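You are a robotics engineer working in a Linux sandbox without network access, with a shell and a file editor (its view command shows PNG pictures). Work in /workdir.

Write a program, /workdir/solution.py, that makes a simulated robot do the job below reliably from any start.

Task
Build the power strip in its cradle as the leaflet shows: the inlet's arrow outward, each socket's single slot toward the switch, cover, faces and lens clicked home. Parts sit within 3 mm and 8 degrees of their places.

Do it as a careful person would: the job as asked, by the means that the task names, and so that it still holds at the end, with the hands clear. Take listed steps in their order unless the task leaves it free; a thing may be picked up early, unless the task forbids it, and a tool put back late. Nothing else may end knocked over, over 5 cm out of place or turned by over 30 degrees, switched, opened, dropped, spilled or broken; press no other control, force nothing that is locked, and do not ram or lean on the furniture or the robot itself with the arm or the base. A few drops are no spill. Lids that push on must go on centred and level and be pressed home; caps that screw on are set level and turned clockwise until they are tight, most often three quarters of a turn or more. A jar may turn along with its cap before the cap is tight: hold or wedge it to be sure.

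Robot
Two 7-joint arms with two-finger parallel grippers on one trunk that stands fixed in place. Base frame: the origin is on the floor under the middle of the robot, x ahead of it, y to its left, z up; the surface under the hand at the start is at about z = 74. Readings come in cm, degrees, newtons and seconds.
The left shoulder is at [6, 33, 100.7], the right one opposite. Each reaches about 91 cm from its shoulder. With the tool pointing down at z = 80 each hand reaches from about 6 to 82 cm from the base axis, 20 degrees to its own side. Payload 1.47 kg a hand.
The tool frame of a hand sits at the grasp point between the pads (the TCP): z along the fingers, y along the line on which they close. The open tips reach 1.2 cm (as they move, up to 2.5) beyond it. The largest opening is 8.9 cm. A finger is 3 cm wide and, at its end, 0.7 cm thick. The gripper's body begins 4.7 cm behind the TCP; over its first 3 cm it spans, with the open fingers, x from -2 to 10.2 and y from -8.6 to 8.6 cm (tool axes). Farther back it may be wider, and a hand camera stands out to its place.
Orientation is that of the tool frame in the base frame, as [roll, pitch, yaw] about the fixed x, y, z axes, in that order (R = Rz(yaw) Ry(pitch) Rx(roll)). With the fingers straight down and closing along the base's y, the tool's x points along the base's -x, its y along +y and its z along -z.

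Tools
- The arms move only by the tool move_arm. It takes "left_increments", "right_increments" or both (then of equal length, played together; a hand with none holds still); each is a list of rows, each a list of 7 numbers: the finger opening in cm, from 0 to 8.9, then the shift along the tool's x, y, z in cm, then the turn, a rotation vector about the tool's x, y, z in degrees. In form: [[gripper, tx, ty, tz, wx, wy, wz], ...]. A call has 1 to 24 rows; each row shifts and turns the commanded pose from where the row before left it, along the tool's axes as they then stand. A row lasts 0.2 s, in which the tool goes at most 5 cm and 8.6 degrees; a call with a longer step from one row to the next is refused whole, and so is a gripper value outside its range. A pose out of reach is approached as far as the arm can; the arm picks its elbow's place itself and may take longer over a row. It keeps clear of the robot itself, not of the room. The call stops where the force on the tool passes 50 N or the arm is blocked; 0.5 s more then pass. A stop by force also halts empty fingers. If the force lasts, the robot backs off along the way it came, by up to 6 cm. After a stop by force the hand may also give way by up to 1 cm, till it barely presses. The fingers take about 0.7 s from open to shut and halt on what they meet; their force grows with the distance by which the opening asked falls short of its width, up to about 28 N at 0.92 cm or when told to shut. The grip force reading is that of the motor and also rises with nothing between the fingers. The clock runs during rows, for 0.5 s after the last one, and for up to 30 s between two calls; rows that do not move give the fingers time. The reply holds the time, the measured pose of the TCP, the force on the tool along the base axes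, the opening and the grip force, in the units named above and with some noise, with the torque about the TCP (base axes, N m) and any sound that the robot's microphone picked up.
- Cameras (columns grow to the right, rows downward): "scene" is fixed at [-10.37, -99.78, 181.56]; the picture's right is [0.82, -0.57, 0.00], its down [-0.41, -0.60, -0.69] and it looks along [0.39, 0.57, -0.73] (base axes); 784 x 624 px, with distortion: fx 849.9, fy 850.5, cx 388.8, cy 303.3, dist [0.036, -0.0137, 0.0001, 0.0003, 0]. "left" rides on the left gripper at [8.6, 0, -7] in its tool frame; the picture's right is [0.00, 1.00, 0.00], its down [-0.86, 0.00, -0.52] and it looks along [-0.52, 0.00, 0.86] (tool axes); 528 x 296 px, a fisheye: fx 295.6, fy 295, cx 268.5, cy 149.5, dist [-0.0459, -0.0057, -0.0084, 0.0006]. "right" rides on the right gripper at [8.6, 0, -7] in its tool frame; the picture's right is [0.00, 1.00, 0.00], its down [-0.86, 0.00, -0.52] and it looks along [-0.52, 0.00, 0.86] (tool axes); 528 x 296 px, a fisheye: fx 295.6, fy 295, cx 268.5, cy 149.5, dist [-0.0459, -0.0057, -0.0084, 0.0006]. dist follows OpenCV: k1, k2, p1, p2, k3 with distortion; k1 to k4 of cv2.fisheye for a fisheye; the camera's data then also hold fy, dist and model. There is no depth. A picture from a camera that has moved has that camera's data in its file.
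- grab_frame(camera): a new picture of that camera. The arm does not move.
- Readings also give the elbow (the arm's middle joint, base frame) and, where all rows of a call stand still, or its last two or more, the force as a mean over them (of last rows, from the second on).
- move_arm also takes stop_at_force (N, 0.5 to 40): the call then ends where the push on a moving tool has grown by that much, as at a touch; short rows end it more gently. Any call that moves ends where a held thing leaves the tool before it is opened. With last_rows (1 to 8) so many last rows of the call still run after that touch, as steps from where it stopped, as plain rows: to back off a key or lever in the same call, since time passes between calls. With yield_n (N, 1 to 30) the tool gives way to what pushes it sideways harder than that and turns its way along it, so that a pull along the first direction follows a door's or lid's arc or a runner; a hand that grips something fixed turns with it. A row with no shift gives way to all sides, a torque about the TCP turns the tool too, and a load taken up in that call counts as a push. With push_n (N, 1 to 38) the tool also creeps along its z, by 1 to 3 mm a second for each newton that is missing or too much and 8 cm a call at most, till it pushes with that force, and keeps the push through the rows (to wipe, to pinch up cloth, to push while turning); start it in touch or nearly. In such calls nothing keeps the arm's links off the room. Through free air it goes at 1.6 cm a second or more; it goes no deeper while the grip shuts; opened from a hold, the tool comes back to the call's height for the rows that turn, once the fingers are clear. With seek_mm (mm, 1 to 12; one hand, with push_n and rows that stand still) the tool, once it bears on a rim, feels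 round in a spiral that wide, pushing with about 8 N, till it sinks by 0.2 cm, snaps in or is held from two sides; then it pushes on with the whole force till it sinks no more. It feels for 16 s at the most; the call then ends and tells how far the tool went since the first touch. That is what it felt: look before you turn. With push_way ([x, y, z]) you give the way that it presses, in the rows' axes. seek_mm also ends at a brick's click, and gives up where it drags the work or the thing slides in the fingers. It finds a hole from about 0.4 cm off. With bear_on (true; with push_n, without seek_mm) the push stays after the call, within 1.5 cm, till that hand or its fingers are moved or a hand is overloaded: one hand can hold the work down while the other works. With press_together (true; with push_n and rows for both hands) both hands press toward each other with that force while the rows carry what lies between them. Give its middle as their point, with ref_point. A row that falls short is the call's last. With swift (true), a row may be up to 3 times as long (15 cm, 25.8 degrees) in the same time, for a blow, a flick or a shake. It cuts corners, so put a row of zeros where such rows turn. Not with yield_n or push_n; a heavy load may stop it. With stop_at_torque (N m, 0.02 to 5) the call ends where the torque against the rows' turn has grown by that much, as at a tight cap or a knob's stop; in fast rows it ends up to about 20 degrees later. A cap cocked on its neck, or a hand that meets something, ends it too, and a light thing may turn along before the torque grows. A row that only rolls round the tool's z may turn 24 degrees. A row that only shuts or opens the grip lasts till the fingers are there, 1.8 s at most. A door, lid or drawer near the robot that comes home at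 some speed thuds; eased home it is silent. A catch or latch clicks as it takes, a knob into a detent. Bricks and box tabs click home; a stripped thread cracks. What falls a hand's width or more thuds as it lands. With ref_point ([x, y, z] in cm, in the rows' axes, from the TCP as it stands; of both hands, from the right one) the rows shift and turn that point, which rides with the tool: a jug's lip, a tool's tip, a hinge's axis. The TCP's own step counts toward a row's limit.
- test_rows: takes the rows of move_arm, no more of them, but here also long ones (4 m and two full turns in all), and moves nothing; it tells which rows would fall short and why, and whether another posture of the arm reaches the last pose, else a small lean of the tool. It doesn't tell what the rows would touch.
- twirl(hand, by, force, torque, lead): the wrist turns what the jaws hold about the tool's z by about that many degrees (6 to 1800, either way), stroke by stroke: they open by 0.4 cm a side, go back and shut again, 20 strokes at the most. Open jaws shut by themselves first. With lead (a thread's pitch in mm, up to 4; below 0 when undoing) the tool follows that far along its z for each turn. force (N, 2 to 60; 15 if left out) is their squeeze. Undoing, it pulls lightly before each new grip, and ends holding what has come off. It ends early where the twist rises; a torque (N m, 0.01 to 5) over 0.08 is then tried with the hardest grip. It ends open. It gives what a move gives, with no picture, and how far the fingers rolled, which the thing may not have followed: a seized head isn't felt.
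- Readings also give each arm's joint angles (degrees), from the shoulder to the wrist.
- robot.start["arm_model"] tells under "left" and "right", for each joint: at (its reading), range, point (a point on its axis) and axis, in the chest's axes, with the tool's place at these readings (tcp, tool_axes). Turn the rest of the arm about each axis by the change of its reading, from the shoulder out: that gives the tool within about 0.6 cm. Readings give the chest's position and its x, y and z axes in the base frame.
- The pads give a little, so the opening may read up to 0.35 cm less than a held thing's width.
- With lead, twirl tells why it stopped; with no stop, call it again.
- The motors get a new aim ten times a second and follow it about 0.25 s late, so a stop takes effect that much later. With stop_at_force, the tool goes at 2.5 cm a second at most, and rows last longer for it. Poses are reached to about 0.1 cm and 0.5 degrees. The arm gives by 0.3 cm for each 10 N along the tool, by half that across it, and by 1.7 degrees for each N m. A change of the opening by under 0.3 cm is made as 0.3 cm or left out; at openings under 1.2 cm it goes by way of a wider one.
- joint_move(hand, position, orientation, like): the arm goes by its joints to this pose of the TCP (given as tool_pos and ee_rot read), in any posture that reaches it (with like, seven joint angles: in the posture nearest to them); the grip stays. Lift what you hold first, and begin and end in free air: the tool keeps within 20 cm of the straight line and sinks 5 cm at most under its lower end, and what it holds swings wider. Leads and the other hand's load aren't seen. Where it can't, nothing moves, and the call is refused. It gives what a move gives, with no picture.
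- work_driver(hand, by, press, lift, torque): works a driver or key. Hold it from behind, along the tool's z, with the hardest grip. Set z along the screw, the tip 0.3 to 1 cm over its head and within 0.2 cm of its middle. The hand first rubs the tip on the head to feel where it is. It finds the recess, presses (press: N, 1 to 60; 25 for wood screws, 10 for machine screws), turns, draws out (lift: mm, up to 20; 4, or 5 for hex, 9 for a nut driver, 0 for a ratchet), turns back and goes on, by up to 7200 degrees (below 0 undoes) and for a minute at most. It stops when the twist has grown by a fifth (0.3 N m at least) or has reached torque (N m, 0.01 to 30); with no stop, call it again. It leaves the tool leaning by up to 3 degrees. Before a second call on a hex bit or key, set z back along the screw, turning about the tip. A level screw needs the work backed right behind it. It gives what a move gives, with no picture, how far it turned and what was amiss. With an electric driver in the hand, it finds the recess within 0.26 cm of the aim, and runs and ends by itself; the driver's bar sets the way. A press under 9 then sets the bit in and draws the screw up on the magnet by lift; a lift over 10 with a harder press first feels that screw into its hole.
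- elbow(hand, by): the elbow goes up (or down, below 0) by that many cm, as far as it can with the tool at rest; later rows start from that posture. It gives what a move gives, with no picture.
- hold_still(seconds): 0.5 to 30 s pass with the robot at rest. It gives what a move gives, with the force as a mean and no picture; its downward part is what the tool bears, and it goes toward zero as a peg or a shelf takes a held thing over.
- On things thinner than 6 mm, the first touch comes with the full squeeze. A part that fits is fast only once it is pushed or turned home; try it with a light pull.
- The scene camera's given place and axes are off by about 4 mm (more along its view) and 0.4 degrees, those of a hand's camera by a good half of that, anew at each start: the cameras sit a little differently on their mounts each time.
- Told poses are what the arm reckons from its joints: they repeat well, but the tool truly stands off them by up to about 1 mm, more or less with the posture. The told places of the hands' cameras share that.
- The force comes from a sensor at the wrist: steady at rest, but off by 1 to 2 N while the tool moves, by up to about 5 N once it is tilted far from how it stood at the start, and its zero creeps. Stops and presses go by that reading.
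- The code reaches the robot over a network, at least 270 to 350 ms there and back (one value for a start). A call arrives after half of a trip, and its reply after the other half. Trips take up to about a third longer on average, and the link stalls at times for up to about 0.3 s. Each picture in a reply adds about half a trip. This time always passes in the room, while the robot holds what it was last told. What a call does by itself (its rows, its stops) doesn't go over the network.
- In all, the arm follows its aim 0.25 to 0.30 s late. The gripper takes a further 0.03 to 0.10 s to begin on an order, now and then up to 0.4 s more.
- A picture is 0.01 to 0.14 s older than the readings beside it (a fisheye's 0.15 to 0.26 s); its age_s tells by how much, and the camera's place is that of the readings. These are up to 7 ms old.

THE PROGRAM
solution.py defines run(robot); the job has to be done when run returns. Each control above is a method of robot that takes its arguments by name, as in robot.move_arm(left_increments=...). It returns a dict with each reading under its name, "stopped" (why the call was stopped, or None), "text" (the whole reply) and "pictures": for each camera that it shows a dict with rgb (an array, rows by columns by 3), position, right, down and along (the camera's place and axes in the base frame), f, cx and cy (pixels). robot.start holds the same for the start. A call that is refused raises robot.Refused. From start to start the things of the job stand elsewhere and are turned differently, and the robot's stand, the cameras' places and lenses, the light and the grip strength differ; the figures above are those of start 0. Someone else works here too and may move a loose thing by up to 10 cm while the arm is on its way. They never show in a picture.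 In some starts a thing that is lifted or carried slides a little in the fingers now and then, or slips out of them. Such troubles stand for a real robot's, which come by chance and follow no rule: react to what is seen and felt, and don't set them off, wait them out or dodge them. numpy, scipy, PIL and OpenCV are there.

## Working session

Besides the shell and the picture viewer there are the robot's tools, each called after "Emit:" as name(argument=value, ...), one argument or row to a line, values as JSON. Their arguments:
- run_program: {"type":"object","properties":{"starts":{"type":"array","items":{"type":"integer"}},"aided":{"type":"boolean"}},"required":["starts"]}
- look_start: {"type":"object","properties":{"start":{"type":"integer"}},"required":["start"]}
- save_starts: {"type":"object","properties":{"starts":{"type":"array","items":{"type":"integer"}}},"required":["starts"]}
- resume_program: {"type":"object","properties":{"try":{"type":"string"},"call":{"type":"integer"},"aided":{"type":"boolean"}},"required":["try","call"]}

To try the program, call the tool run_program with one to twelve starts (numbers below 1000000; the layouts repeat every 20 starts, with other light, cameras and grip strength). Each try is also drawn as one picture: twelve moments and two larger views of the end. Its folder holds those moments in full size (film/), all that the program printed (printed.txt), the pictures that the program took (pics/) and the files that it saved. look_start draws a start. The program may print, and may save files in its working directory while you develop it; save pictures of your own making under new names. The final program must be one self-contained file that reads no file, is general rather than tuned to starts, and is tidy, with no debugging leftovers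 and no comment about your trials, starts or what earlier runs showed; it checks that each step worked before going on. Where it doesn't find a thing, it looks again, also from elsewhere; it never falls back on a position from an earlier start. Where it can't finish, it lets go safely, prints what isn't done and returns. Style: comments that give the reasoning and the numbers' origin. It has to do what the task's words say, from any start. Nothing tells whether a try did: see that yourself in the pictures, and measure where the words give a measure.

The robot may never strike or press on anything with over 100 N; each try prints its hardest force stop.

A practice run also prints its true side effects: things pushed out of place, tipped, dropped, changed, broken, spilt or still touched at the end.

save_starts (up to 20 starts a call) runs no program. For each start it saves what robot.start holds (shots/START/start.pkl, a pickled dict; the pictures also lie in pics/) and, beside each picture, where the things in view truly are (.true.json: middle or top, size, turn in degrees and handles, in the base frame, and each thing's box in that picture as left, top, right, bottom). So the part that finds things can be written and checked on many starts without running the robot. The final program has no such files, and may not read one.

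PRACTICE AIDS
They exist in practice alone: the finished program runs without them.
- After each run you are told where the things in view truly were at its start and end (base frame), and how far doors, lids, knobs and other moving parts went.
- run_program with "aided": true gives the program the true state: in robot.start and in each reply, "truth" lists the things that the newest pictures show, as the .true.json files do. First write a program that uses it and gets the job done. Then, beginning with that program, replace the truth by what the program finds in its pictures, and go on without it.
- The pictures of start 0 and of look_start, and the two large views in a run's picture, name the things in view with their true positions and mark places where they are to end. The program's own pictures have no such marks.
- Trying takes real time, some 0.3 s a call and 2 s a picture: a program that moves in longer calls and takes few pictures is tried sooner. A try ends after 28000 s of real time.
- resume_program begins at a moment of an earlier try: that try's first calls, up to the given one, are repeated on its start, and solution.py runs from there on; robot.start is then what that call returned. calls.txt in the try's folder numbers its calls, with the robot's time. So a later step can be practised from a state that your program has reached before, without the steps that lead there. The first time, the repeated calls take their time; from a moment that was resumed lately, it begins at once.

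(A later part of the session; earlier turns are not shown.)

```bash
cd /workdir && cat src/d_find.py
```

```text
# --------------------------------------------------------------------------------------------------
# Finding things: their coloured outlines are tried on a picture that is laid out on the table top
# --------------------------------------------------------------------------------------------------

def balanced(image):
    """Without its colour cast; the blue table top serves as the grey card."""
    blue = image[(image[..., 2] > 1.5 * image[..., 0]) & (image[..., 2] > 50)]
    return image * (np.float32([57, 92, 129]) / np.median(blue, 0)) if len(blue) > 3000 else image


def colour_classes(image):
    """One class for each pixel."""
    image = balanced(image)
    r, g, b = image.transpose(2, 0, 1)
    tests = [(b > 1.5 * r) & (b > 1.15 * g) & (b > 62), (r > 1.85 * g) & (r > 70), (g > 1.4 * r) & (g > 1.15 * b),
             (r > 1.45 * b) & (g > 1.15 * b), image.max(2) < 88]
    labels = np.select(tests, [TABLE, RED, GREEN, AMBER, DARK], LIGHT).astype(np.uint8)
    fringe = (labels == LIGHT) & grown(labels == TABLE, 2)  # a strong colour blurred into the blue looks grey
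    for colour in (RED, GREEN, AMBER):
        labels[fringe & grown(labels == colour, 1)] = colour
    return labels


def grown(mask, pixels):
    size = 2 * int(round(pixels)) + 1
    return cv2.dilate(mask.astype(np.uint8), cv2.getStructuringElement(cv2.MORPH_ELLIPSE, (size, size))) > 0


NO_EDGE = 0.2  # support under this speaks against an edge
Match = collections.namedtuple("Match", "gain share table in_view free thing")


class TopView:
    """A view's colour classes as a camera in its place would see them looking straight down.

    Columns go along the base's x, rows along its y; 0 stands for what the picture does not show.
    """
    HALF, FOCAL = 330, 220.0  # pixels; sight lines flatter than 34 degrees are left out

    def __init__(self, view, level, outline=None):
        self.view, self.level, self.eye = view, level, view.pose[:3, 3]
        self.scale = self.FOCAL / (self.eye[2] - level)  # pixels to the cm on the table
        labels = colour_classes(view.image)
        for solid in view.fingers.solids:
            corners = view.project(apply(view.tool, solid)).astype(np.int32)
            cv2.fillConvexPoly(labels, cv2.convexHull(corners), 0)
        labels[grown(labels == 0, 4)] = 0
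        grid = np.dstack(np.meshgrid(*[np.arange(2 * self.HALF)] * 2))
        uv = view.project(self.on_table(grid)).astype(np.float32)
        self.labels = cv2.remap(labels, uv, None, cv2.INTER_NEAREST)
        if outline is not None:  # beyond it, the floor and the table's wooden rim have colours of the kit
            inside = np.zeros(self.labels.shape, np.uint8)
            cv2.fillConvexPoly(inside, self.cast(np.insert(outline, 2, level, axis=1)).astype(np.int32), 1)
            self.labels[(inside == 0) & (self.labels & (LIGHT | DARK | AMBER) > 0)] = TAKEN

    def on_table(self, pixels):
        xy = (np.asarray(pixels) - self.HALF) / self.scale + self.eye[:2]
        return np.concatenate([xy, np.full_like(xy[..., :1], self.level)], -1)

    def cast(self, points):
        d = points - self.eye
        return d[..., :2] / np.maximum(-d[..., 2:], 1.0) * self.FOCAL + self.HALF

    def paint(self, thing, step=1, margin=0):
        """The thing's colours as they should show, at every step-th pixel, and where that patch begins."""
        solids = [apply(thing.pose, corners) for corners, _ in thing.kind.paint]
        shadows = [self.cast(s) for s in solids]
        low = np.floor(np.vstack(shadows).min(0)).astype(int) - margin * step
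        size = ((np.vstack(shadows).max(0) - low) // step).astype(int) + margin + 2
        fine = np.zeros(3 * size[::-1], np.uint8)
        eye = apply(inv(thing.pose), self.eye)
        for n, ((corners, colour), shadow) in enumerate(zip(thing.kind.paint, shadows)):
            behind = n > 0 and hidden(thing.kind.shape.planes[:1], eye, corners.mean(0)[None])[0]
            layer = np.zeros_like(fine)
            cv2.fillConvexPoly(layer, cv2.convexHull(((shadow - low) * 48 / step + 16).astype(np.int32)), 1, shift=4)
            fine[(layer > 0) & ((fine == 0) | (not behind))] = colour
        return fine[1::3, 1::3], low

    def covers(self, thing):
        return norm(thing.middle - self.eye) < 2.2 * (self.eye[2] - self.level) + thing.kind.length / 2

    def take(self, thing):
        """Mark the thing's pixels as accounted for."""
        if self.covers(thing):
            patch, low = self.paint(thing, margin=8)
            rows, columns = np.nonzero(grown(patch > 0, min(8, 1 + 0.25 * self.scale)))
            rows, columns = (np.clip(a, 0, 2 * self.HALF - 1) for a in (rows + low[1], columns + low[0]))
            self.labels[rows, columns] = np.where(self.labels[rows, columns] > TABLE, TAKEN, self.labels[rows, columns])

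    def match(self, thing, radius=0.0, detail=6.0):
        """Slide the thing by up to radius to where its colours fit best, at about detail pixels to the cm.

        gain is the cm2 of the right colour less those of a wrong one, and share that as a part of its
        outline. in_view is the part of it that the picture covers; table is the part of that, and free the
        part of its rim, where the table shows.
        """
        step = max(1, int(round(self.scale / detail)))
        rim = 1 + int(0.4 * self.scale / step + thing.kind.length / 25)
        patch, low = self.paint(thing, step, rim + 3)
        slack = int(np.ceil(radius * self.scale / step))
        window = np.c_[step * np.eye(2), low - slack * step], [n + 2 * slack for n in patch.shape[::-1]]
        seen = cv2.warpAffine(self.labels, *window, flags=cv2.INTER_NEAREST | cv2.WARP_INVERSE_MAP)
        known = (seen > 0) & (seen != TAKEN)

        def tally(values, mask):
            return cv2.matchTemplate(values.astype(np.float32), mask.astype(np.float32), cv2.TM_CCORR)

        # Colour that goes on past the outline counts against the thing; its marks count double.
        ring, main = grown(patch > 0, rim) & (patch == 0), thing.kind.paint[0][1]
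        gain = -0.5 * tally(known & (seen != TABLE), ring)
        for colour in {colour for _, colour in thing.kind.paint}:
            weight = 1 if colour & (main | TABLE) else 2
            gain += weight * tally(known * np.where(seen & colour > 0, 1, -1), patch == colour)
        row, column = np.unravel_index(gain.argmax(), gain.shape)
        there = seen[row:row + patch.shape[0], column:column + patch.shape[1]]
        per_cm = self.FOCAL / (self.eye[2] - thing.middle[2]) / step
        pose = shift((column - slack) / per_cm, (row - slack) / per_cm) @ thing.pose
        area = max(((patch > 0) & (there != TAKEN)).sum(), 0.5 * (patch > 0).sum(), 1)
        beyond = there[grown(patch > 0, rim + 2) & ~ring & (patch == 0)]
        body, outline = there[(patch > 0) & (patch & TABLE == 0)], (patch > 0) | ring
        return Match(gain=gain[row, column] / per_cm ** 2, share=gain[row, column] / area,
                     table=(body == TABLE).sum() / max((body > 0).sum(), 1),
                     in_view=(there[outline] > 0).sum() / max(outline.sum(), 1),
                     free=np.isin(beyond[beyond > 0], (TABLE, TAKEN)).sum() / max((beyond > 0).sum(), 1),
                     thing=Thing(thing.kind, pose, norm(thing.middle - self.eye)))

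    def best_match(self, kind, pixel):
        """The best of all turns of a thing of that kind near the pixel: coarsely first, then finely."""
        spot = self.on_table(pixel)
        spot += (self.eye - spot) * kind.middle[2] / (self.eye[2] - self.level)
        thing = Thing(kind, shift(spot[0], spot[1], self.level))
        if kind.long:  # for each round: the turns to try, the cm to slide, the pixels to the cm
            rounds = [(range(0, 180, 6), 9.0, 1.7), ((0, 180), 7.0, 4.0), (range(-4, 5, 2), 0.6, 4.0)]
        else:
            rounds = [(range(0, 180, 20), 2.5, 4.0), ((0, 180), 0.6, 4.0), (np.arange(-2, 3) * 20 / 3, 0.6, 7.0)]
        for turns, slide, detail in rounds:
            turned = [Thing(kind, thing.moved([0, 0, 0, 0, 0, a])) for a in turns]
            best = max((self.match(t, slide, detail * max(1, 3.5 / kind.length)) for t in turned), key=lambda m: m.gain)
            thing = best.thing
            if best.share < 0.2 or best.free < 0.3:
                break
        return best

    def seeds(self, kinds):
        """Places on the table where a colour is not accounted for, with the kinds that could be there."""
        found = []
        for colour in (LIGHT, DARK, AMBER, RED, GREEN):
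            blobs = cv2.morphologyEx((self.labels == colour).astype(np.uint8), cv2.MORPH_OPEN, np.ones((2, 2)))
            count, number, stats, _ = cv2.connectedComponentsWithStats(blobs)
            areas = stats[:, cv2.CC_STAT_AREA] / self.scale ** 2
            for n in np.flatnonzero(areas[1:] > 0.7) + 1:
                pixels = np.argwhere(number == n)[:, ::-1]
                fits = [k for k in kinds if k.telltale & colour and (areas[n] > 4 if k.long else areas[n] < 70)]
                for group, cell in (([k for k in fits if k.long], 14.0), ([k for k in fits if k.small], 6.0)):
                    # A large patch may be several things that touch, so it is tried piece by piece.
                    pieces = np.ceil((np.ptp(pixels, axis=0) + 1) / (cell * self.scale))
                    index = ((pixels - pixels.min(0)) * pieces // (np.ptp(pixels, axis=0) + 1)) @ (1, 100)
                    for i in np.unique(index) if group else ():
                        found.append((areas[n] + 1e4 * (cell > 9), colour, pixels[index == i], group))
        return [f[1:] for f in sorted(found, key=lambda f: -f[0])]

    def find(self, kinds):
        """The things of these kinds that lie wholly in view and are not yet accounted for."""
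        things = []
        for colour, pixels, group in self.seeds(kinds):
            pixels = pixels[self.labels[pixels[:, 1], pixels[:, 0]] == colour]
            if len(pixels) < 0.7 * self.scale ** 2:
                continue
            matches = [self.best_match(kind, pixels.mean(0)) for kind in group]
            matches = sorted((m for m in matches if min(m.share, m.free) > 0.3), key=lambda m: -m.gain)
            long = group[0].long
            for match in matches[:1 + long]:  # shell and cover have the same outline
                least = (0.6, 0.92, 0.75) if long else (0.3, 0.98, 0.55)
                if all(np.greater((match.share, match.in_view, match.free), least)):
                    thing = sharpened([match.thing], [self.view])
                    edges = edge_support(self.view, thing)
                    dbg_find(self.view, thing, match, edges)  #D
                    # The less sure the colours are, the more of the edges have to be there.
                    if len(edges) > 12 and edges.mean() > max(0.35, (1.3 if long else 1.0) - match.share):
                        things.append(thing)
                        self.take(thing)
                        break
        return things


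def fit_thing(thing, view, slack=0.35, height=0.0):
    """The thing moved so that its edges lie on the picture's: its ends by about slack, and height in z."""
    yaw, tilt = np.minimum(8.0, np.degrees(1.4 * np.array([slack, height]) / thing.kind.length))
    back = inv(view.pose)
    x, _ = fit_edges([(view, thing.kind.shape, lambda x: back @ thing.moved(x))],
                     np.maximum([slack, slack, height, tilt, tilt, yaw], 1e-4))
    fitted = Thing(thing.kind, thing.moved(x), thing.seen_from)
    # Long edges say nothing of where a thing is along them, and the marks on shell and cover repeat.
    if thing.kind in (SHELL, COVER):
        return best_slide(fitted, view, 2.1 * PITCH)
    if thing.kind.long and thing.kind not in COVER.toppled and cross_support(view, fitted)[1] < 0.55:
        return best_slide(fitted, view, PITCH / 2)
    return fitted


def best_slide(thing, view, reach):
    """The thing slid along itself by up to reach, if the edges across it speak clearly for that."""
    pixel = norm(thing.middle - view.pose[:3, 3]) / view.data["f"]
    slid = [Thing(thing.kind, thing.pose @ shift(by), thing.seen_from) for by in np.arange(-reach, reach, pixel)]
    return max(slid + [thing], key=lambda t: cross_support(view, t)[0] + 1.5 * (t is thing))


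def cross_support(view, thing):
    """For the edges across a long thing: what they speak for it in all, and their mean support."""
    index, _, uv, normal = seen_edges(view, thing.kind.shape, inv(view.pose) @ thing.pose)
    across = np.abs(thing.kind.shape.tangents[index, 0]) < 0.5
    points = support(view, uv[across], normal[across])
    return (points - NO_EDGE).sum(), points.sum() / max(len(points), 1)


def edge_support(view, thing):
    return support(view, *seen_edges(view, thing.kind.shape, inv(view.pose) @ thing.pose)[2:])


def shows(view, thing):
    """Whether the picture has the thing's edges: a true fit scores 0.5 to 0.9, a false one under 0.3.

    A contact block is black on black within its outline, and scores less in the hand's shadow.
    """
    points = edge_support(view, thing)
    return len(points) > 12 and points.mean() > (0.28 if thing.kind.part is BLOCK else 0.38)


def shows_lengthwise(view, thing):
    """The same, and not slid along itself: from near by a rail's ends and copper bands give 5 or more."""
    return shows(view, thing) and (thing.kind is not RAIL or cross_support(view, thing)[0] > 3)


def sharpened(things, views):
    """The likeliest of the things in its likeliest turn, fitted to the first view.

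    Outlines hardly tell turns and ways to lie apart, but pockets, holes, slots, bevels and the arrow do.
    Pictures from several sides are taken close by, where a true edge is plain and more is asked of it.
    """
    tries, least = [], NO_EDGE if len(views) == 1 else 0.5
    for thing in things:
        for angle in range(0, 360 // thing.kind.turns, 180 if thing.kind.long else 90):
            first = fit_thing(Thing(thing.kind, thing.moved([0, 0, 0, 0, 0, angle]), thing.seen_from), views[0])
            fits = [first] + [fit_thing(first, view) for view in views[1:]]
            tries.append((sum((edge_support(*pair) - least).sum() for pair in zip(views, fits)), first))
    dbg_tries(tries, views)  #D
    return max(tries, key=lambda pair: pair[0])[1]


# --------------------------------------------------------------------------------------------------
# Finding a part that has fallen on other things, where it may lie at any height and tilt
# --------------------------------------------------------------------------------------------------

DRAWS = 20000  # poses to begin a search with


def colour_mask(view, part):
    """The pixels that could belong to the part, with the marks on it closed over."""
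    mask = colour_classes(view.image) & (part.paint[0][1] | part.telltale) > 0
    if part is FACE:  # bluer and darker than the cover
        red, _, blue = balanced(view.image).transpose(2, 0, 1)
        mask &= (blue > 1.045 * red) & (blue < 205)
    _, number, stats, _ = cv2.connectedComponentsWithStats((~mask).astype(np.uint8))
    mask |= stats[number, cv2.CC_STAT_AREA] < 300  # the inlet's arrow covers up to 250 pixels
    return (~grown(~grown(mask, 2), 2)).astype(np.float32)


def leeway(part):
    """Shifts along and turns about the part's own axes that change its picture about equally."""
    return np.array([4, 1, 1, 25, 3, 4] if part.long else [1, 1, 1, 36, 36, 36], float)


def many_poses(places, rotations):
    poses = np.tile(np.eye(4), (len(places), 1, 1))
    poses[:, :3, :3], poses[:, :3, 3] = rotations.as_matrix(), places
    return poses


def improved(poses, merit, spread):
    """Unlike poses, the best first, got from the best of many drawn at random by ever smaller random steps."""
    random = np.random.default_rng(0)
    for keep, scatter, rounds in ((1500, 0.4, 8), (500, 0.25, 22), (200, 0.1, 35)):
        score = merit(poses, scatter)
        best = np.argsort(-score)[:keep]
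        poses, score = poses[best], score[best]
        for _ in range(rounds):
            x = random.laplace(0, scatter * spread, (keep, 6))
            near = poses @ many_poses(x[:, :3], Rotation.from_rotvec(x[:, 3:], degrees=True))
            better = merit(near, scatter)
            poses, score = np.where((better > score)[:, None, None], near, poses), np.maximum(better, score)
    unlike = []
    for T in poses[np.argsort(-score)]:
        if all(norm((T - U)[:3, 3]) > 0.6 or np.abs(np.diag(inv(T) @ U)).min() < 0.95 for U in unlike):
            unlike.append(T)
    return unlike


def poses_by_colour(part, views, centre, things):
    """Where a small part's box may be: in space that has its colour from every side and that no known thing fills."""
    cell, cells = 0.2, (120, 120, 50)
    corner = centre - (12, 12, 0.6)
    grid = corner + cell * np.indices(cells).reshape(3, -1).T
    pixels = [view.project(grid) for view in views]
    seen = [view.within(uv) for view, uv in zip(views, pixels)]
    votes = sum(within * sample(colour_mask(view, part), uv) for view, uv, within in zip(views, pixels, seen))
    coloured = (votes / np.maximum(sum(seen), len(views) - 1)) ** 3
    filled = grid[:, 2] < centre[2]
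    for thing in things:
        filled |= thing.kind.shape.distances(apply(inv(thing.pose), grid), 0.1) < 0
    inside, outside = (ndimage.gaussian_filter(np.where(filled, v, coloured).reshape(cells), 0.7) for v in (-0.5, 0))
    random = np.random.default_rng(0)
    skin = random.uniform(-1, 1, (60, 3))
    skin /= np.abs(skin).max(1, keepdims=True)
    layers = ((inside, part.size / 4, 0.3), (inside, part.size / 2 - 0.2, 1.0), (outside, part.size / 2 + 0.3, -0.6))

    def merit(poses, _):
        middles, back = poses[:, None, :3, 3] - corner, poses[:, :3, :3].transpose(0, 2, 1)
        return sum(weight * ndimage.map_coordinates(field, (middles + skin * half @ back).T / cell, order=0)
                   for field, half, weight in layers).mean(0)

    core = ndimage.uniform_filter(inside, int(part.size.min() / cell)).ravel().clip(1e-3) ** 6
    drawn = many_poses(random.choice(grid, DRAWS, p=core / core.sum()), Rotation.random(DRAWS, 0))
    return improved(drawn, merit, leeway(part))[:20]


def edge_field(view, part, things):
    """For each pixel: its edge, as a vector at twice the edge's angle, and whether the part's colour is near.

    Edges that the known things account for count a quarter.
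    """
    down, right = np.gradient(view.image, axis=(0, 1))
    edge = -((right + 1j * down) ** 2).sum(-1)
    slope = np.sqrt(np.abs(edge)) + 1e-3
    ridge = (slope / ndimage.maximum_filter(slope, 3)) ** 4
    coloured, known = grown(colour_classes(view.image) & part.telltale, 2), np.zeros(slope.shape, bool)
    known[tuple(known_edges(view, things).round().astype(int).T[::-1])] = True
    shading = ndimage.grey_opening(slope, 6)
    edge *= clearness(slope - shading) * ridge * coloured * np.where(grown(known, 2), 0.25, 1) / slope ** 2
    return np.dstack([edge.real, edge.imag, coloured]).astype(np.float32)


def poses_by_edges(part, views, centre, things):
    """Where a long part's box may be. Shell, cover and the cradle's sheen are all white, so edges have to tell."""
    random, shape = np.random.default_rng(0), part.shape
    index = random.choice(len(shape.points), 80, replace=False)
    points, sides = shape.points[index] - part.middle, np.array([shape.side1[index], shape.side2[index]])
    dashes = np.array([points, points + 0.1 * shape.tangents[index]])[:, None]
    fields = [edge_field(view, part, things) for view in views]

    def merit(poses, scatter):
        placed, blur = poses[:, None, :3, 3] + dashes @ poses[:, :3, :3].transpose(0, 2, 1), 10 * scatter
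        total = np.minimum(0, placed[0, ..., 2].min(1) - centre[2] + 0.2)  # nothing lies under the table top
        for view, field in zip(views, fields):
            uv, eyes = view.project(placed), (inv(poses) @ view.pose)[:, :3, 3]
            facing = (sides @ eyes.T > (sides * points).sum(-1, keepdims=True)).any(0).T & view.within(uv[0])
            way, there = (uv[1] - uv[0]) @ (1, 1j), sample(cv2.GaussianBlur(field, (0, 0), blur), uv[0])
            along = np.minimum(1.5 * blur * (there @ (1, 1j, 0) * way.conj() / way).real, 1)
            total += ((along - 0.15 - 0.3 * (1 - there[..., 2])) * facing).mean(1) / len(views)
        return total

    angles = random.uniform(-1, 1, (DRAWS, 3)) * (180 if part.toppled else 35, 6, 180)
    places = centre + np.c_[random.normal(0, 7, (DRAWS, 2)), part.size.min() / 2 + random.exponential(1.5, DRAWS)]
    return improved(many_poses(places, Rotation.from_euler("xyz", angles, degrees=True)), merit, 1.3 * leeway(part))[:6]


def fit_freely(thing, views, slack=0.25):
    """The thing shifted and tilted every way to lie on the edges in all the views, and what they speak for it."""
    middle = shift(*thing.kind.middle)

    def moved(x):
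        return thing.pose @ middle @ twist(x) @ inv(middle)

    terms = [(view, thing.kind.shape, lambda x, back=inv(view.pose): back @ moved(x)) for view in views]
    fitted = Thing(thing.kind, moved(fit_edges(terms, slack * leeway(thing.kind))[0]))
    return fitted, sum((edge_support(view, fitted) - 0.3).sum() for view in views)


def known_edges(view, things):
    return np.vstack([seen_edges(view, t.kind.shape, inv(view.pose) @ t.pose)[2] for t in things])


def own_support(thing, views, others):
    """The mean support of the thing's edges, but for those that lie on edges of the other things."""
    points = []
    for view in views:
        _, _, uv, normal = seen_edges(view, thing.kind.shape, inv(view.pose) @ thing.pose)
        own = norm(uv[:, None] - known_edges(view, others), axis=2).min(1, initial=9) > 2
        points.extend(support(view, uv[own], normal[own]))
    return sum(points) / max(len(points), 100)


def find_stray(part, views, centre, things):
    """The part anywhere within some 12 cm of a point on the table, or None."""
    views = [view.behind(things) for view in views]
    flips = [turn(), turn(x=180), turn(y=180), turn(z=180)][:2 if part.turns > 1 else 4]
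    fits = [fit_freely(Thing(part, T @ flip @ shift(*-part.middle)), views)
            for T in (poses_by_edges if part.long else poses_by_colour)(part, views, centre, things) for flip in flips]
    fits += [fit_freely(thing, views, 0.4) for thing, _ in sorted(fits, key=lambda fit: -fit[1])[:5]]
    if part is not COVER:  # which is hollow
        fits = [fit for fit in fits if all(gap(t.kind.shape, t.pose, part.shape, fit[0].pose) > -0.3 for t in things)]
    best, _ = max(fits, key=lambda fit: fit[1], default=(None, 0))
    dbg("stray", best and (best.middle, np.degrees(np.arccos(best.pose[2, 2])), _, [own_support(best, views, things)]))  #D
    # A part that is there scores 0.45 to 0.8 (a long one about 0.7), a chance fit up to 0.4 (0.46).
    if best is None or own_support(best, views, things) < (0.52 if part.long else 0.44):
        return None
    if part.small:
        return best.as_stray()
    best = best.as_tilted()
    flat = Thing(best.kind, shift(*best.pose[:2, 3], centre[2]) @ turn(z=heading(best.pose)))
    return flat if flat.apart(best) < 0.35 else best  # nothing that it could lean on is so thin
```

```bash
cd /workdir && cat src/f_bench.py src/g_hands.py
```

```text
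# --------------------------------------------------------------------------------------------------
# What is known of the table
# --------------------------------------------------------------------------------------------------

class Bench:
    CELL = 0.5
    SPOTS = np.dstack(np.meshgrid(np.arange(0, 125, CELL), np.arange(-100, 100, CELL), indexing="ij"))

    def __init__(self, level):
        self.level = level
        self.things = []
        self.bare = np.zeros(self.SPOTS.shape[:2], bool)  # where the table top has been seen
        self.stands = []  # tall things that are not of the kit, as shapes in the base frame
        self.upset = None  # the kind of part that may lie toppled, since one has fallen or gone missing

    def all_of(self, kind):
        return [t for t in self.things if t.kind.part is kind]

    def loose(self, kind):
        return [t for t in self.all_of(kind) if t.loose]

    def fixed(self):
        """The cradle and what has been built into it."""
        return [t for t in self.things if not t.loose]

    def note_table(self, view):
        top = TopView(view, self.level)
        uv = top.cast(np.insert(self.SPOTS, 2, self.level, axis=2)).astype(np.float32)
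        self.bare |= cv2.remap(top.labels, uv, None, cv2.INTER_NEAREST) == TABLE

    def outline(self):
        """The corners of the table top, as cells of the map."""
        seen = cv2.morphologyEx(self.bare.astype(np.uint8), cv2.MORPH_OPEN, np.ones((5, 5)))
        if not seen.any():
            raise Trouble("the table was not seen")
        return cv2.convexHull(cv2.findNonZero(seen))[:, 0]

    def over_table(self, thing):
        """A small part may lie half on the table's rim; a long thing found there is the rim itself."""
        row, column = (thing.middle[:2] - self.SPOTS[0, 0]) / self.CELL
        inward = cv2.pointPolygonTest(self.outline(), (column, row), True) * self.CELL
        return inward > (1.0 if thing.kind.long else -1.2)

    def top_view(self, view):
        columns, rows = self.outline().T
        return TopView(view, self.level, self.SPOTS[rows, columns])

    def note_all(self, views):
        """Start from a set of pictures. The table's outline comes first, since it tells what lies on it."""
        for view in views:
            self.note_table(view)
        for view in views:
            self.note(view)
        self.mark_stands()

    def note(self, view, afresh=None):
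        """Bring the list of things up to date with a picture; afresh is one to be found anew in it."""
        self.note_table(view)
        top = self.top_view(view)
        doubted = []
        for thing in sorted(self.things, key=lambda t: t.loose):
            distance, long = norm(thing.middle - top.eye), thing.kind.long
            if thing.loose and top.covers(thing):
                match = top.match(thing)
                if match.in_view > (0.3 if long else 0.9) and match.table > 0.45:
                    self.things.remove(thing)
                    dbg("gone", thing.kind.name, thing.middle, match[:-1])  #D
                    continue
                if not long and match.in_view > 0.99 and distance < (9 if thing is afresh else 0.75) * thing.seen_from:
                    self.things.remove(thing)
                    doubted.append(thing)
                    continue
            top.take(thing)
        self.look_on_rest(top)
        # Long things take long to look for, so that is done only while one is missing.
        kinds = [k for k in (CRADLE, SHELL, COVER, RAIL) if len(self.all_of(k)) < k.count]
        kinds += [RACK] * (RAIL in kinds and not self.all_of(REST))
        for thing in top.find(kinds + list(SMALL_KINDS) + (self.upset.toppled if self.upset else [])):
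            self.add(thing, top)
        for old in doubted:
            new = min(self.things, key=lambda t: norm(t.middle - old.middle), default=None)
            if new is None or norm(new.middle - old.middle) > 2:
                self.things.append(old)
            elif new.kind is old.kind and norm(new.middle - old.middle) < 0.6:
                new.might_be = old.might_be
        dbg_view("note", view, self.things)  #D

    def look_on_rest(self, top):
        """For rails in the rest's two slots, where they begin, and where one that slips may drop back."""
        for rest, T in itertools.product(self.all_of(REST), ON_REST):
            rail = Thing(RAIL, rest.pose @ T, norm(rest.middle - top.eye))
            if len(self.all_of(RAIL)) < RAIL.count and top.covers(rail):
                rail = fit_thing(rail, top.view)
                match = top.match(rail)
                if (match.in_view > 0.7 and match.table < 0.2 and shows(top.view, rail)
                        and all(norm(rail.middle - t.middle) > 3 for t in self.all_of(RAIL))):
                    self.things.append(rail)
                    top.take(rail)

    def add(self, thing, top):
        """Enter a find. Pieces of a long thing, or its shadow, may pass for a small part that cuts into it."""
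        clash = [t for t in self.things if gap(t.kind.shape, t.pose, thing.kind.shape, thing.pose) < -0.15]
        if thing.kind.long:
            self.things = [t for t in self.things if t not in clash or t.kind.long or not t.loose]
        elif any(t.kind.long for t in clash):
            return
        if thing.kind is RACK:
            self.things.append(Thing(REST, thing.pose, thing.seen_from))
            self.look_on_rest(top)
        elif self.over_table(thing) and all(norm(thing.middle - t.middle) > 1.2 for t in self.things):
            if self.upset not in (None, CRADLE, RESISTOR) and self.upset.resembles(thing.kind):
                thing.might_be = self.upset
            self.things.append(thing)

    def identify(self, thing, views):
        """Put in a small thing's place what pictures from all round show it to be, if anything."""
        self.things.remove(thing)
        top = self.top_view(views[0])
        for other in self.things:
            top.take(other)
        kinds = [k for k in [*SMALL_KINDS, *thing.might_be.toppled] if k.resembles(thing.might_be)]
        guesses = [Thing(k, top.best_match(k, top.cast(thing.middle)).thing.pose) for k in kinds]
        guesses += [Thing(k, thing.pose) for k in dict.fromkeys(kinds + [thing.kind])]  # a sheen may spoil the colours
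        best = sharpened(guesses, [view.behind(self.things) for view in views])
        for v in views: dbg_view("identify", v, [best])  #D
        if shows(views[0].behind(self.things), best):
            self.things.append(best)

    def mark_stands(self):
        """Any large piece of the table that nothing of the kit accounts for is taken for the leaflet's stand.

        It gets the stand's 35 cm of height, and leans away from the robot by 14 degrees (the stand's is 17).
        """
        unknown = np.zeros(self.bare.shape, np.uint8)
        cv2.fillConvexPoly(unknown, self.outline(), 1)
        unknown[self.bare | grown(self.footprints(), 2)] = 0
        count, number = cv2.connectedComponents(cv2.morphologyEx(unknown, cv2.MORPH_OPEN, np.ones((15, 15))))
        self.stands = []
        for n in range(1, count):
            foot = self.SPOTS[number == n]
            hull = ConvexHull(foot)
            lengths = norm(np.diff(foot[hull.simplices], axis=1)[:, 0], axis=1)
            front = hull.equations[np.argmax(-lengths * hull.equations[:, 0])]
            foot = foot[hull.vertices]
            depth = -(foot @ front[:2] + front[2])
            crest = foot - np.maximum(35 * np.tan(np.radians(14)) - depth, 0)[:, None] * front[:2]
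            solid = np.vstack([np.insert(foot, 2, self.level, axis=1), np.insert(crest, 2, self.level + 35, axis=1)])
            self.stands.append(Shape([solid], step=1.0))
            dbg("stand", foot.tolist(), front)  #D

    def cells(self, points):
        return ((points[..., :2] - self.SPOTS[0, 0]) / self.CELL).round().astype(np.int32)

    def at(self, chart, points):
        """The values of a map under the points; those beyond it get its border's."""
        return chart[tuple(np.clip(self.cells(points), 0, np.array(chart.shape) - 1).T)]

    def footprints(self):
        covered = np.zeros(self.bare.shape, np.uint8)
        for thing in self.things:
            foot = self.cells(apply(thing.pose, np.vstack(thing.kind.shape.solids)))
            cv2.fillConvexPoly(covered, cv2.convexHull(foot[:, ::-1].copy()), 1)
        return covered > 0

    def table(self):
        """The map of bare table, without the specks in it."""
        return cv2.morphologyEx(self.bare.astype(np.uint8), cv2.MORPH_CLOSE, np.ones((3, 3)))

    def spaces(self):
        """The map of how far the nearest thing is, or the table's edge."""
        return cv2.distanceTransform(self.table() * ~self.footprints(), cv2.DIST_L2, 3) * self.CELL

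    def clear_for(self, kind, pose, but=None):
        """Whether such a thing would lie wholly on bare table there, 2 cm from all else."""
        return self.at(self.table(), apply(pose, kind.shape.points)).all() and self.room(kind.shape, pose, [but]) >= 2.0

    def room_to_stands(self, shape, pose):
        return min([2.0] + [gap(stand, np.eye(4), shape, pose) for stand in self.stands])

    def room(self, shape, pose, skip=()):
        """How far a shape at that pose is from the nearest thing, up to 2 cm."""
        points = apply(pose, shape.points)
        low = points[points[:, 2] < self.level + 8]  # nothing of the kit stands higher
        near = [t for t in self.things if t not in skip
                and norm(low - t.middle, axis=1).min(initial=99) < 0.75 * t.kind.length + 2]
        return min([self.room_to_stands(shape, pose)] + [gap(t.kind.shape, t.pose, shape, pose) for t in near])


# --------------------------------------------------------------------------------------------------
# Moving the hands about over the table, and taking stock of it
# --------------------------------------------------------------------------------------------------

TOUCH = 6.0  # newtons; the force reading is off by up to 2 while the tool moves
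CLEAR = 7.0  # travelling height of the lowest point; the switch in the strip stands 5.5 cm high
DOWN = 31.0  # the lean at which a hand's camera looks straight down


class Hands:
    def __init__(self, robot):
        self.arms = [Arm(robot, "right"), Arm(robot, "left")]
        self.bench = Bench(74.0)  # the task's rough height, until a touch has measured it
        self.working = None  # the arm that is over the table; the other one waits at its side
        self.last_seen = {}  # for each kind of part, where to look first if one goes missing

    def bodies(self, arm, T):
        """The hand and what it holds, as (shape, pose), with the tool at T."""
        load = [(arm.load[0].kind.shape, T @ arm.load[1])] if arm.load else []
        return [(hand_shape(round(arm.opening if not load else arm.width, 1)), T)] + load

    def raised(self, arm, T, height=CLEAR):
        lowest = min(apply(pose, shape.points)[:, 2].min() for shape, pose in self.bodies(arm, T))
        return shift(z=max(0.0, self.bench.level + height - lowest)) @ T

    def route(self, arm, start, end):
        """A way between two raised poses, or None.

        At either end the hand may move off to one side, and comes upright if it goes far. That gets it
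        round the leaflet and the arm's own limits, and keeps a load over bare table rather than over the
        open strip and the other parts.
        """

        def room(T):
            return min(self.bench.room_to_stands(*body) for body in self.bodies(arm, T))

        def exits(T):
            steps = [apply(turn(z=way), (by, 0, 0)) for by in (7, 12, 20, 30) for way in range(0, 360, 45)]
            aside = [tool_pose(T[:3, 3] + d, heading(T), lean_of(T) * (norm(d) < 15)) for d in steps]
            return [T] + [self.raised(arm, pose) for pose in aside]

        @functools.lru_cache(None)
        def leg(i, j):
            """The poses from one stop to another, or None if the hand cannot go that way."""
            if i == j:
                return []
            if not all(arm.kinematics.reaches(stops[k]) for k in (i, j) if k not in (0, last)):
                return None
            path = arm.course(stops[i], stops[j])
            free = all(room(T) > need for T in path) and all(arm.kinematics.reaches(T, 0.3) for T in path[1::2])
            return path if free else None

        @functools.lru_cache(None)
        def cost(i, j):
            line = np.linspace(stops[i][:2, 3], stops[j][:2, 3], 25)
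            crowded = np.clip(2 - self.bench.at(spaces, line) / 3, 0, 1).mean()  # within 3 to 6 cm of something
            return (2 + norm(line[-1] - line[0]) * (1 + 4 * crowded * bool(arm.load))) * (i != j)

        need, spaces = min(1.5, room(start) - 0.15, room(end) - 0.15), self.bench.spaces()
        stops = exits(start) + exits(end)
        last = len(stops) // 2
        ways = [((0, i), (i, j), (j, last)) for i in range(last) for j in range(last, 2 * last)]
        for way in sorted(ways, key=lambda way: sum(cost(*pair) for pair in way)):
            if all(leg(*way[k]) is not None for k in (0, 2, 1)):
                return sum((leg(*pair) for pair in way), [])
            if leg.cache_info().currsize > 250:
                break
        return None

    def travel(self, arm, T):
        """To over T. One arm at a time works over the table, and one that has wound up unwinds at its side first."""
        if self.working not in (None, arm):
            self.park()
        elif arm.wound_up and not arm.load and norm((T - arm.aim)[:2, 3]) > 10:
            with contextlib.suppress(Trouble):
                self.park()
        self.working = arm
        self.cross(arm, T)

    def cross(self, arm, T):
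        """Straight up, then across to over T."""
        start = self.raised(arm, arm.aim)
        if start[2, 3] > arm.aim[2, 3] + 0.3:
            arm.go(between(arm.aim, start, 2.5))
        path = self.route(arm, arm.aim, self.raised(arm, T))
        if path is None:
            raise NoWay(f"there is no free way for the {arm.hand} hand")
        start = arm.aim
        stopped = arm.play(path)
        arm.lift_elbow()
        if stopped:
            arm.go(arm.course(arm.aim, start))
            raise Trouble(f"the {arm.hand} hand was stopped: {stopped}")

    def waiting_pose(self, arm):
        spot = arm.kinematics.shoulder + (27, 17 * arm.side, 0)
        return tool_pose((spot[0], spot[1], self.bench.level + 32), arm.kinematics.azimuth(shift(*spot)) + 180)

    def park(self):
        arm = self.working
        if arm:
            self.cross(arm, self.waiting_pose(arm))
            if arm.wound_up:
                with contextlib.suppress(arm.robot.Refused):
                    arm.swing(self.waiting_pose(arm))
        self.working = None

    def look_from(self, arm, T):
        self.travel(arm, T)
        if arm.aim[2, 3] > T[2, 3] + 0.5 and arm.sink(T, TOUCH) > 0.4:
            raise Trouble("the hand met something on its way down to look")
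        return arm.look()

    def viewpoint(self, arm, point, distance, around, lean):
        """The tool's pose that has the point in the middle of the picture, or None if it cannot be there.

        around is the hand's heading, counted from where its camera is on the shoulder's side.
        """
        T = tool_pose((0, 0, 0), arm.kinematics.azimuth(shift(*point)) + around, lean)
        T = shift(*(point - apply(T @ arm.mount, (0, 0, distance)))) @ T
        free = self.bench.room(hand_shape(OPEN), T) > 1.5
        return T if free and arm.kinematics.reaches(T) and arm.kinematics.reaches(self.raised(arm, T)) else None

    def survey(self):
        """Pictures straight down from 48 cm, where the fingertips pass over anything up to 35 cm high."""
        views = []
        for arm in self.arms:
            arm.opening = OPEN
            arm.rise(max(0.0, self.bench.level + 38 - arm.pose[2, 3]))
        for arm in sorted(self.arms, key=lambda a: -a.side * a.pose[1, 3]):
            arm.swing(shift(z=6) @ self.waiting_pose(arm))
        for arm in self.arms[::-1]:
            # The fingers hide the near third of a picture, so one covers 32 cm along x and 80 along y.
            for x, y in ([(x, 27) for x in (27, 47, 67)] if arm.side > 0 else
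                         [(x, -42) for x in (27, 47, 67)] + [(x, -10) for x in (67, 47, 27)]):
                point = np.array([x, y, self.bench.level])
                around = 180 - arm.kinematics.azimuth(shift(*point))
                T = self.viewpoint(arm, point, 48, around, DOWN if x > 30 else 15)
                if T is not None:
                    views.append(self.look_from(arm, T))
        self.bench.note_all(views)
        return views

    def look_at(self, point, distance, yaws, leans):
        """A picture with the point in its middle, by the nearer hand if it can; None if neither can."""
        arms = sorted(self.arms, key=lambda a: norm(a.kinematics.shoulder - point) - 15 * (a is self.working))
        for arm, lean, yaw in itertools.product(arms, leans, yaws):
            T = self.viewpoint(arm, point, distance, yaw - arm.kinematics.azimuth(shift(*point)), lean)
            if T is not None:
                arm.opening = OPEN
                with contextlib.suppress(NoWay):
                    return self.look_from(arm, T)
        return None

    def resolve_doubts(self):
        """From one side a toppled part may be a plain box, so it is looked at over all four corners.

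        A long one may also seem to lie flat when it leans on something.
        """
        for thing in [t for t in self.bench.things if t.might_be]:
            if thing.kind.long:
                self.bench.things.remove(thing)
                self.look_on_things(thing.kind.part, thing.middle[:2], thing)
            else:
                yaws = sorted((heading(thing.pose) + np.array([45, 135, 225, 315])) % 360)
                views = [self.look_at(thing.middle, 16, [yaw], (-10, 5, 20)) for yaw in yaws]
                if any(views):
                    self.bench.identify(thing, list(filter(None, views)))
            thing.might_be, thing.seen_from = None, 0.0  # if out of reach, it is taken for what it seems

    def look_on_table(self, kind, spot):
        view = self.look_at(np.append(spot, self.bench.level), 30 + 8 * kind.long,
                            (180, 150, 210, 120, 240, 60, 300), (DOWN, 0, 55))
        if view:
            self.bench.note(view)
            self.resolve_doubts()

    def look_on_things(self, part, spot, seeming=None):
        """For a part that has fallen on the strip or leans on something: from above and from all round."""
        point, far = np.append(spot, self.bench.level), 10 * part.long
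        views = [self.look_at(point + (0, 0, 2), 26 + far, [yaw], (DOWN, 15)) for yaw in (180, 90)]
        views += [self.look_at(point + (0, 0, 2), 20 + far, [yaw], (5, 20)) for yaw in (45, 135, 225, 315)]
        views = list(filter(None, views))
        for v in views: dbg_view("stray", v, self.bench.things, kind=part.name, where=point)  #D
        found = len(views) > 2 and find_stray(part, views, point, self.bench.things)
        self.bench.things += filter(None, [found or seeming])
        if found: dbg_view("found", views[-1], [found])  #D

    def search(self, kind, near):
        """Look for one more thing of the kind: round a place, then in ever wider rings, then along the strip."""
        known, self.bench.upset, near = len(self.bench.all_of(kind)), kind, near[:2]
        grid = sorted(itertools.product((32, 50, 68, 82), range(-70, 71, 20)), key=lambda spot: norm(spot - near))
        looks = [(self.look_on_table, spot) for spot in [near, near - (8, 0), near + (8, 0), *grid]]
        for cradle in self.bench.all_of(CRADLE):
            looks.insert(3 if kind.long else 7, (self.look_on_things, near))  # small parts bounce farther
            looks += [(self.look_on_things, apply(cradle.pose, (x, 0, 0))[:2]) for x in (-9, 9)]
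        for look, spot in looks:
            look(kind, spot)
            if len(self.bench.all_of(kind)) > known:
                return
        raise Trouble(f"no {kind.name} was found")

    def touch_level(self, arm, cradle):
        """The table's height, from a touch of the shut fingertips on the cradle's plate."""
        spot = apply(cradle.pose, (-6, 0, PLATE + tip_reach(0)))
        T = tool_pose(spot, arm.kinematics.azimuth(shift(*spot)) + 180)
        arm.opening = 0.0
        self.travel(arm, T)
        arm.sink(shift(z=1.0) @ T, TOUCH)
        high = arm.sink(T, 3.0, beyond=1.0, step=0.1)
        dbg("level", arm.hand, high, arm.force)  #D
        arm.rise(3.0)
        arm.opening = OPEN
        if abs(high) > 0.8:
            raise Trouble("the cradle's plate was not felt")
        return self.bench.level + high

    def calibrate(self, arm, cradle, views):
        """Find how the camera truly sits on the hand, from the cradle seen from several sides and heights."""
        views = [v for v in views if v.arm is arm]
        for end, rounds in ((-14, (90, 180, 270)), (14, (240, 120))):
            for around in rounds:
                T = self.viewpoint(arm, apply(cradle.pose, (end, 0, PLATE)), 15.5, around, 0)
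                if T is not None:
                    with contextlib.suppress(NoWay):
                        views.append(self.look_from(arm, T))

        def placed(x):
            return cradle.moved([x[6], x[7], 0, 0, 0, x[8]])

        terms = [(v, CRADLE.shape, lambda x, told=v.told: inv(told @ twist(x[:6])) @ placed(x)) for v in views]
        x, fit = fit_edges(terms, [0.3] * 6 + [0.5, 0.5, 1.0])  # the task puts the mounting within 3 mm, 0.3 degrees
        arm.lens, cradle.pose = x[:6], placed(x)
        dbg("calibrated", arm.hand, x, fit, len(views), cradle.pose[:3, 3], heading(cradle.pose))  #D
        for v in views: dbg_view("cal", v, [cradle])  #D

    def take_stock(self):
        """Find everything, then measure the table's height and the cameras, and go over the pictures again."""
        views = self.survey()
        if not self.bench.all_of(CRADLE):
            self.search(CRADLE, np.array([50.0, 0.0]))
        cradle = self.bench.all_of(CRADLE)[0]
        level = self.touch_level(self.arms[0], cradle)
        cradle.pose = shift(z=level - self.bench.level) @ cradle.pose
        for arm in self.arms[::-1]:
            self.calibrate(arm, cradle, views)
        self.bench = Bench(level)
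        self.bench.things.append(cradle)
        self.bench.note_all(views)
        dbg_things(self.bench.things)  #D
        return cradle
```

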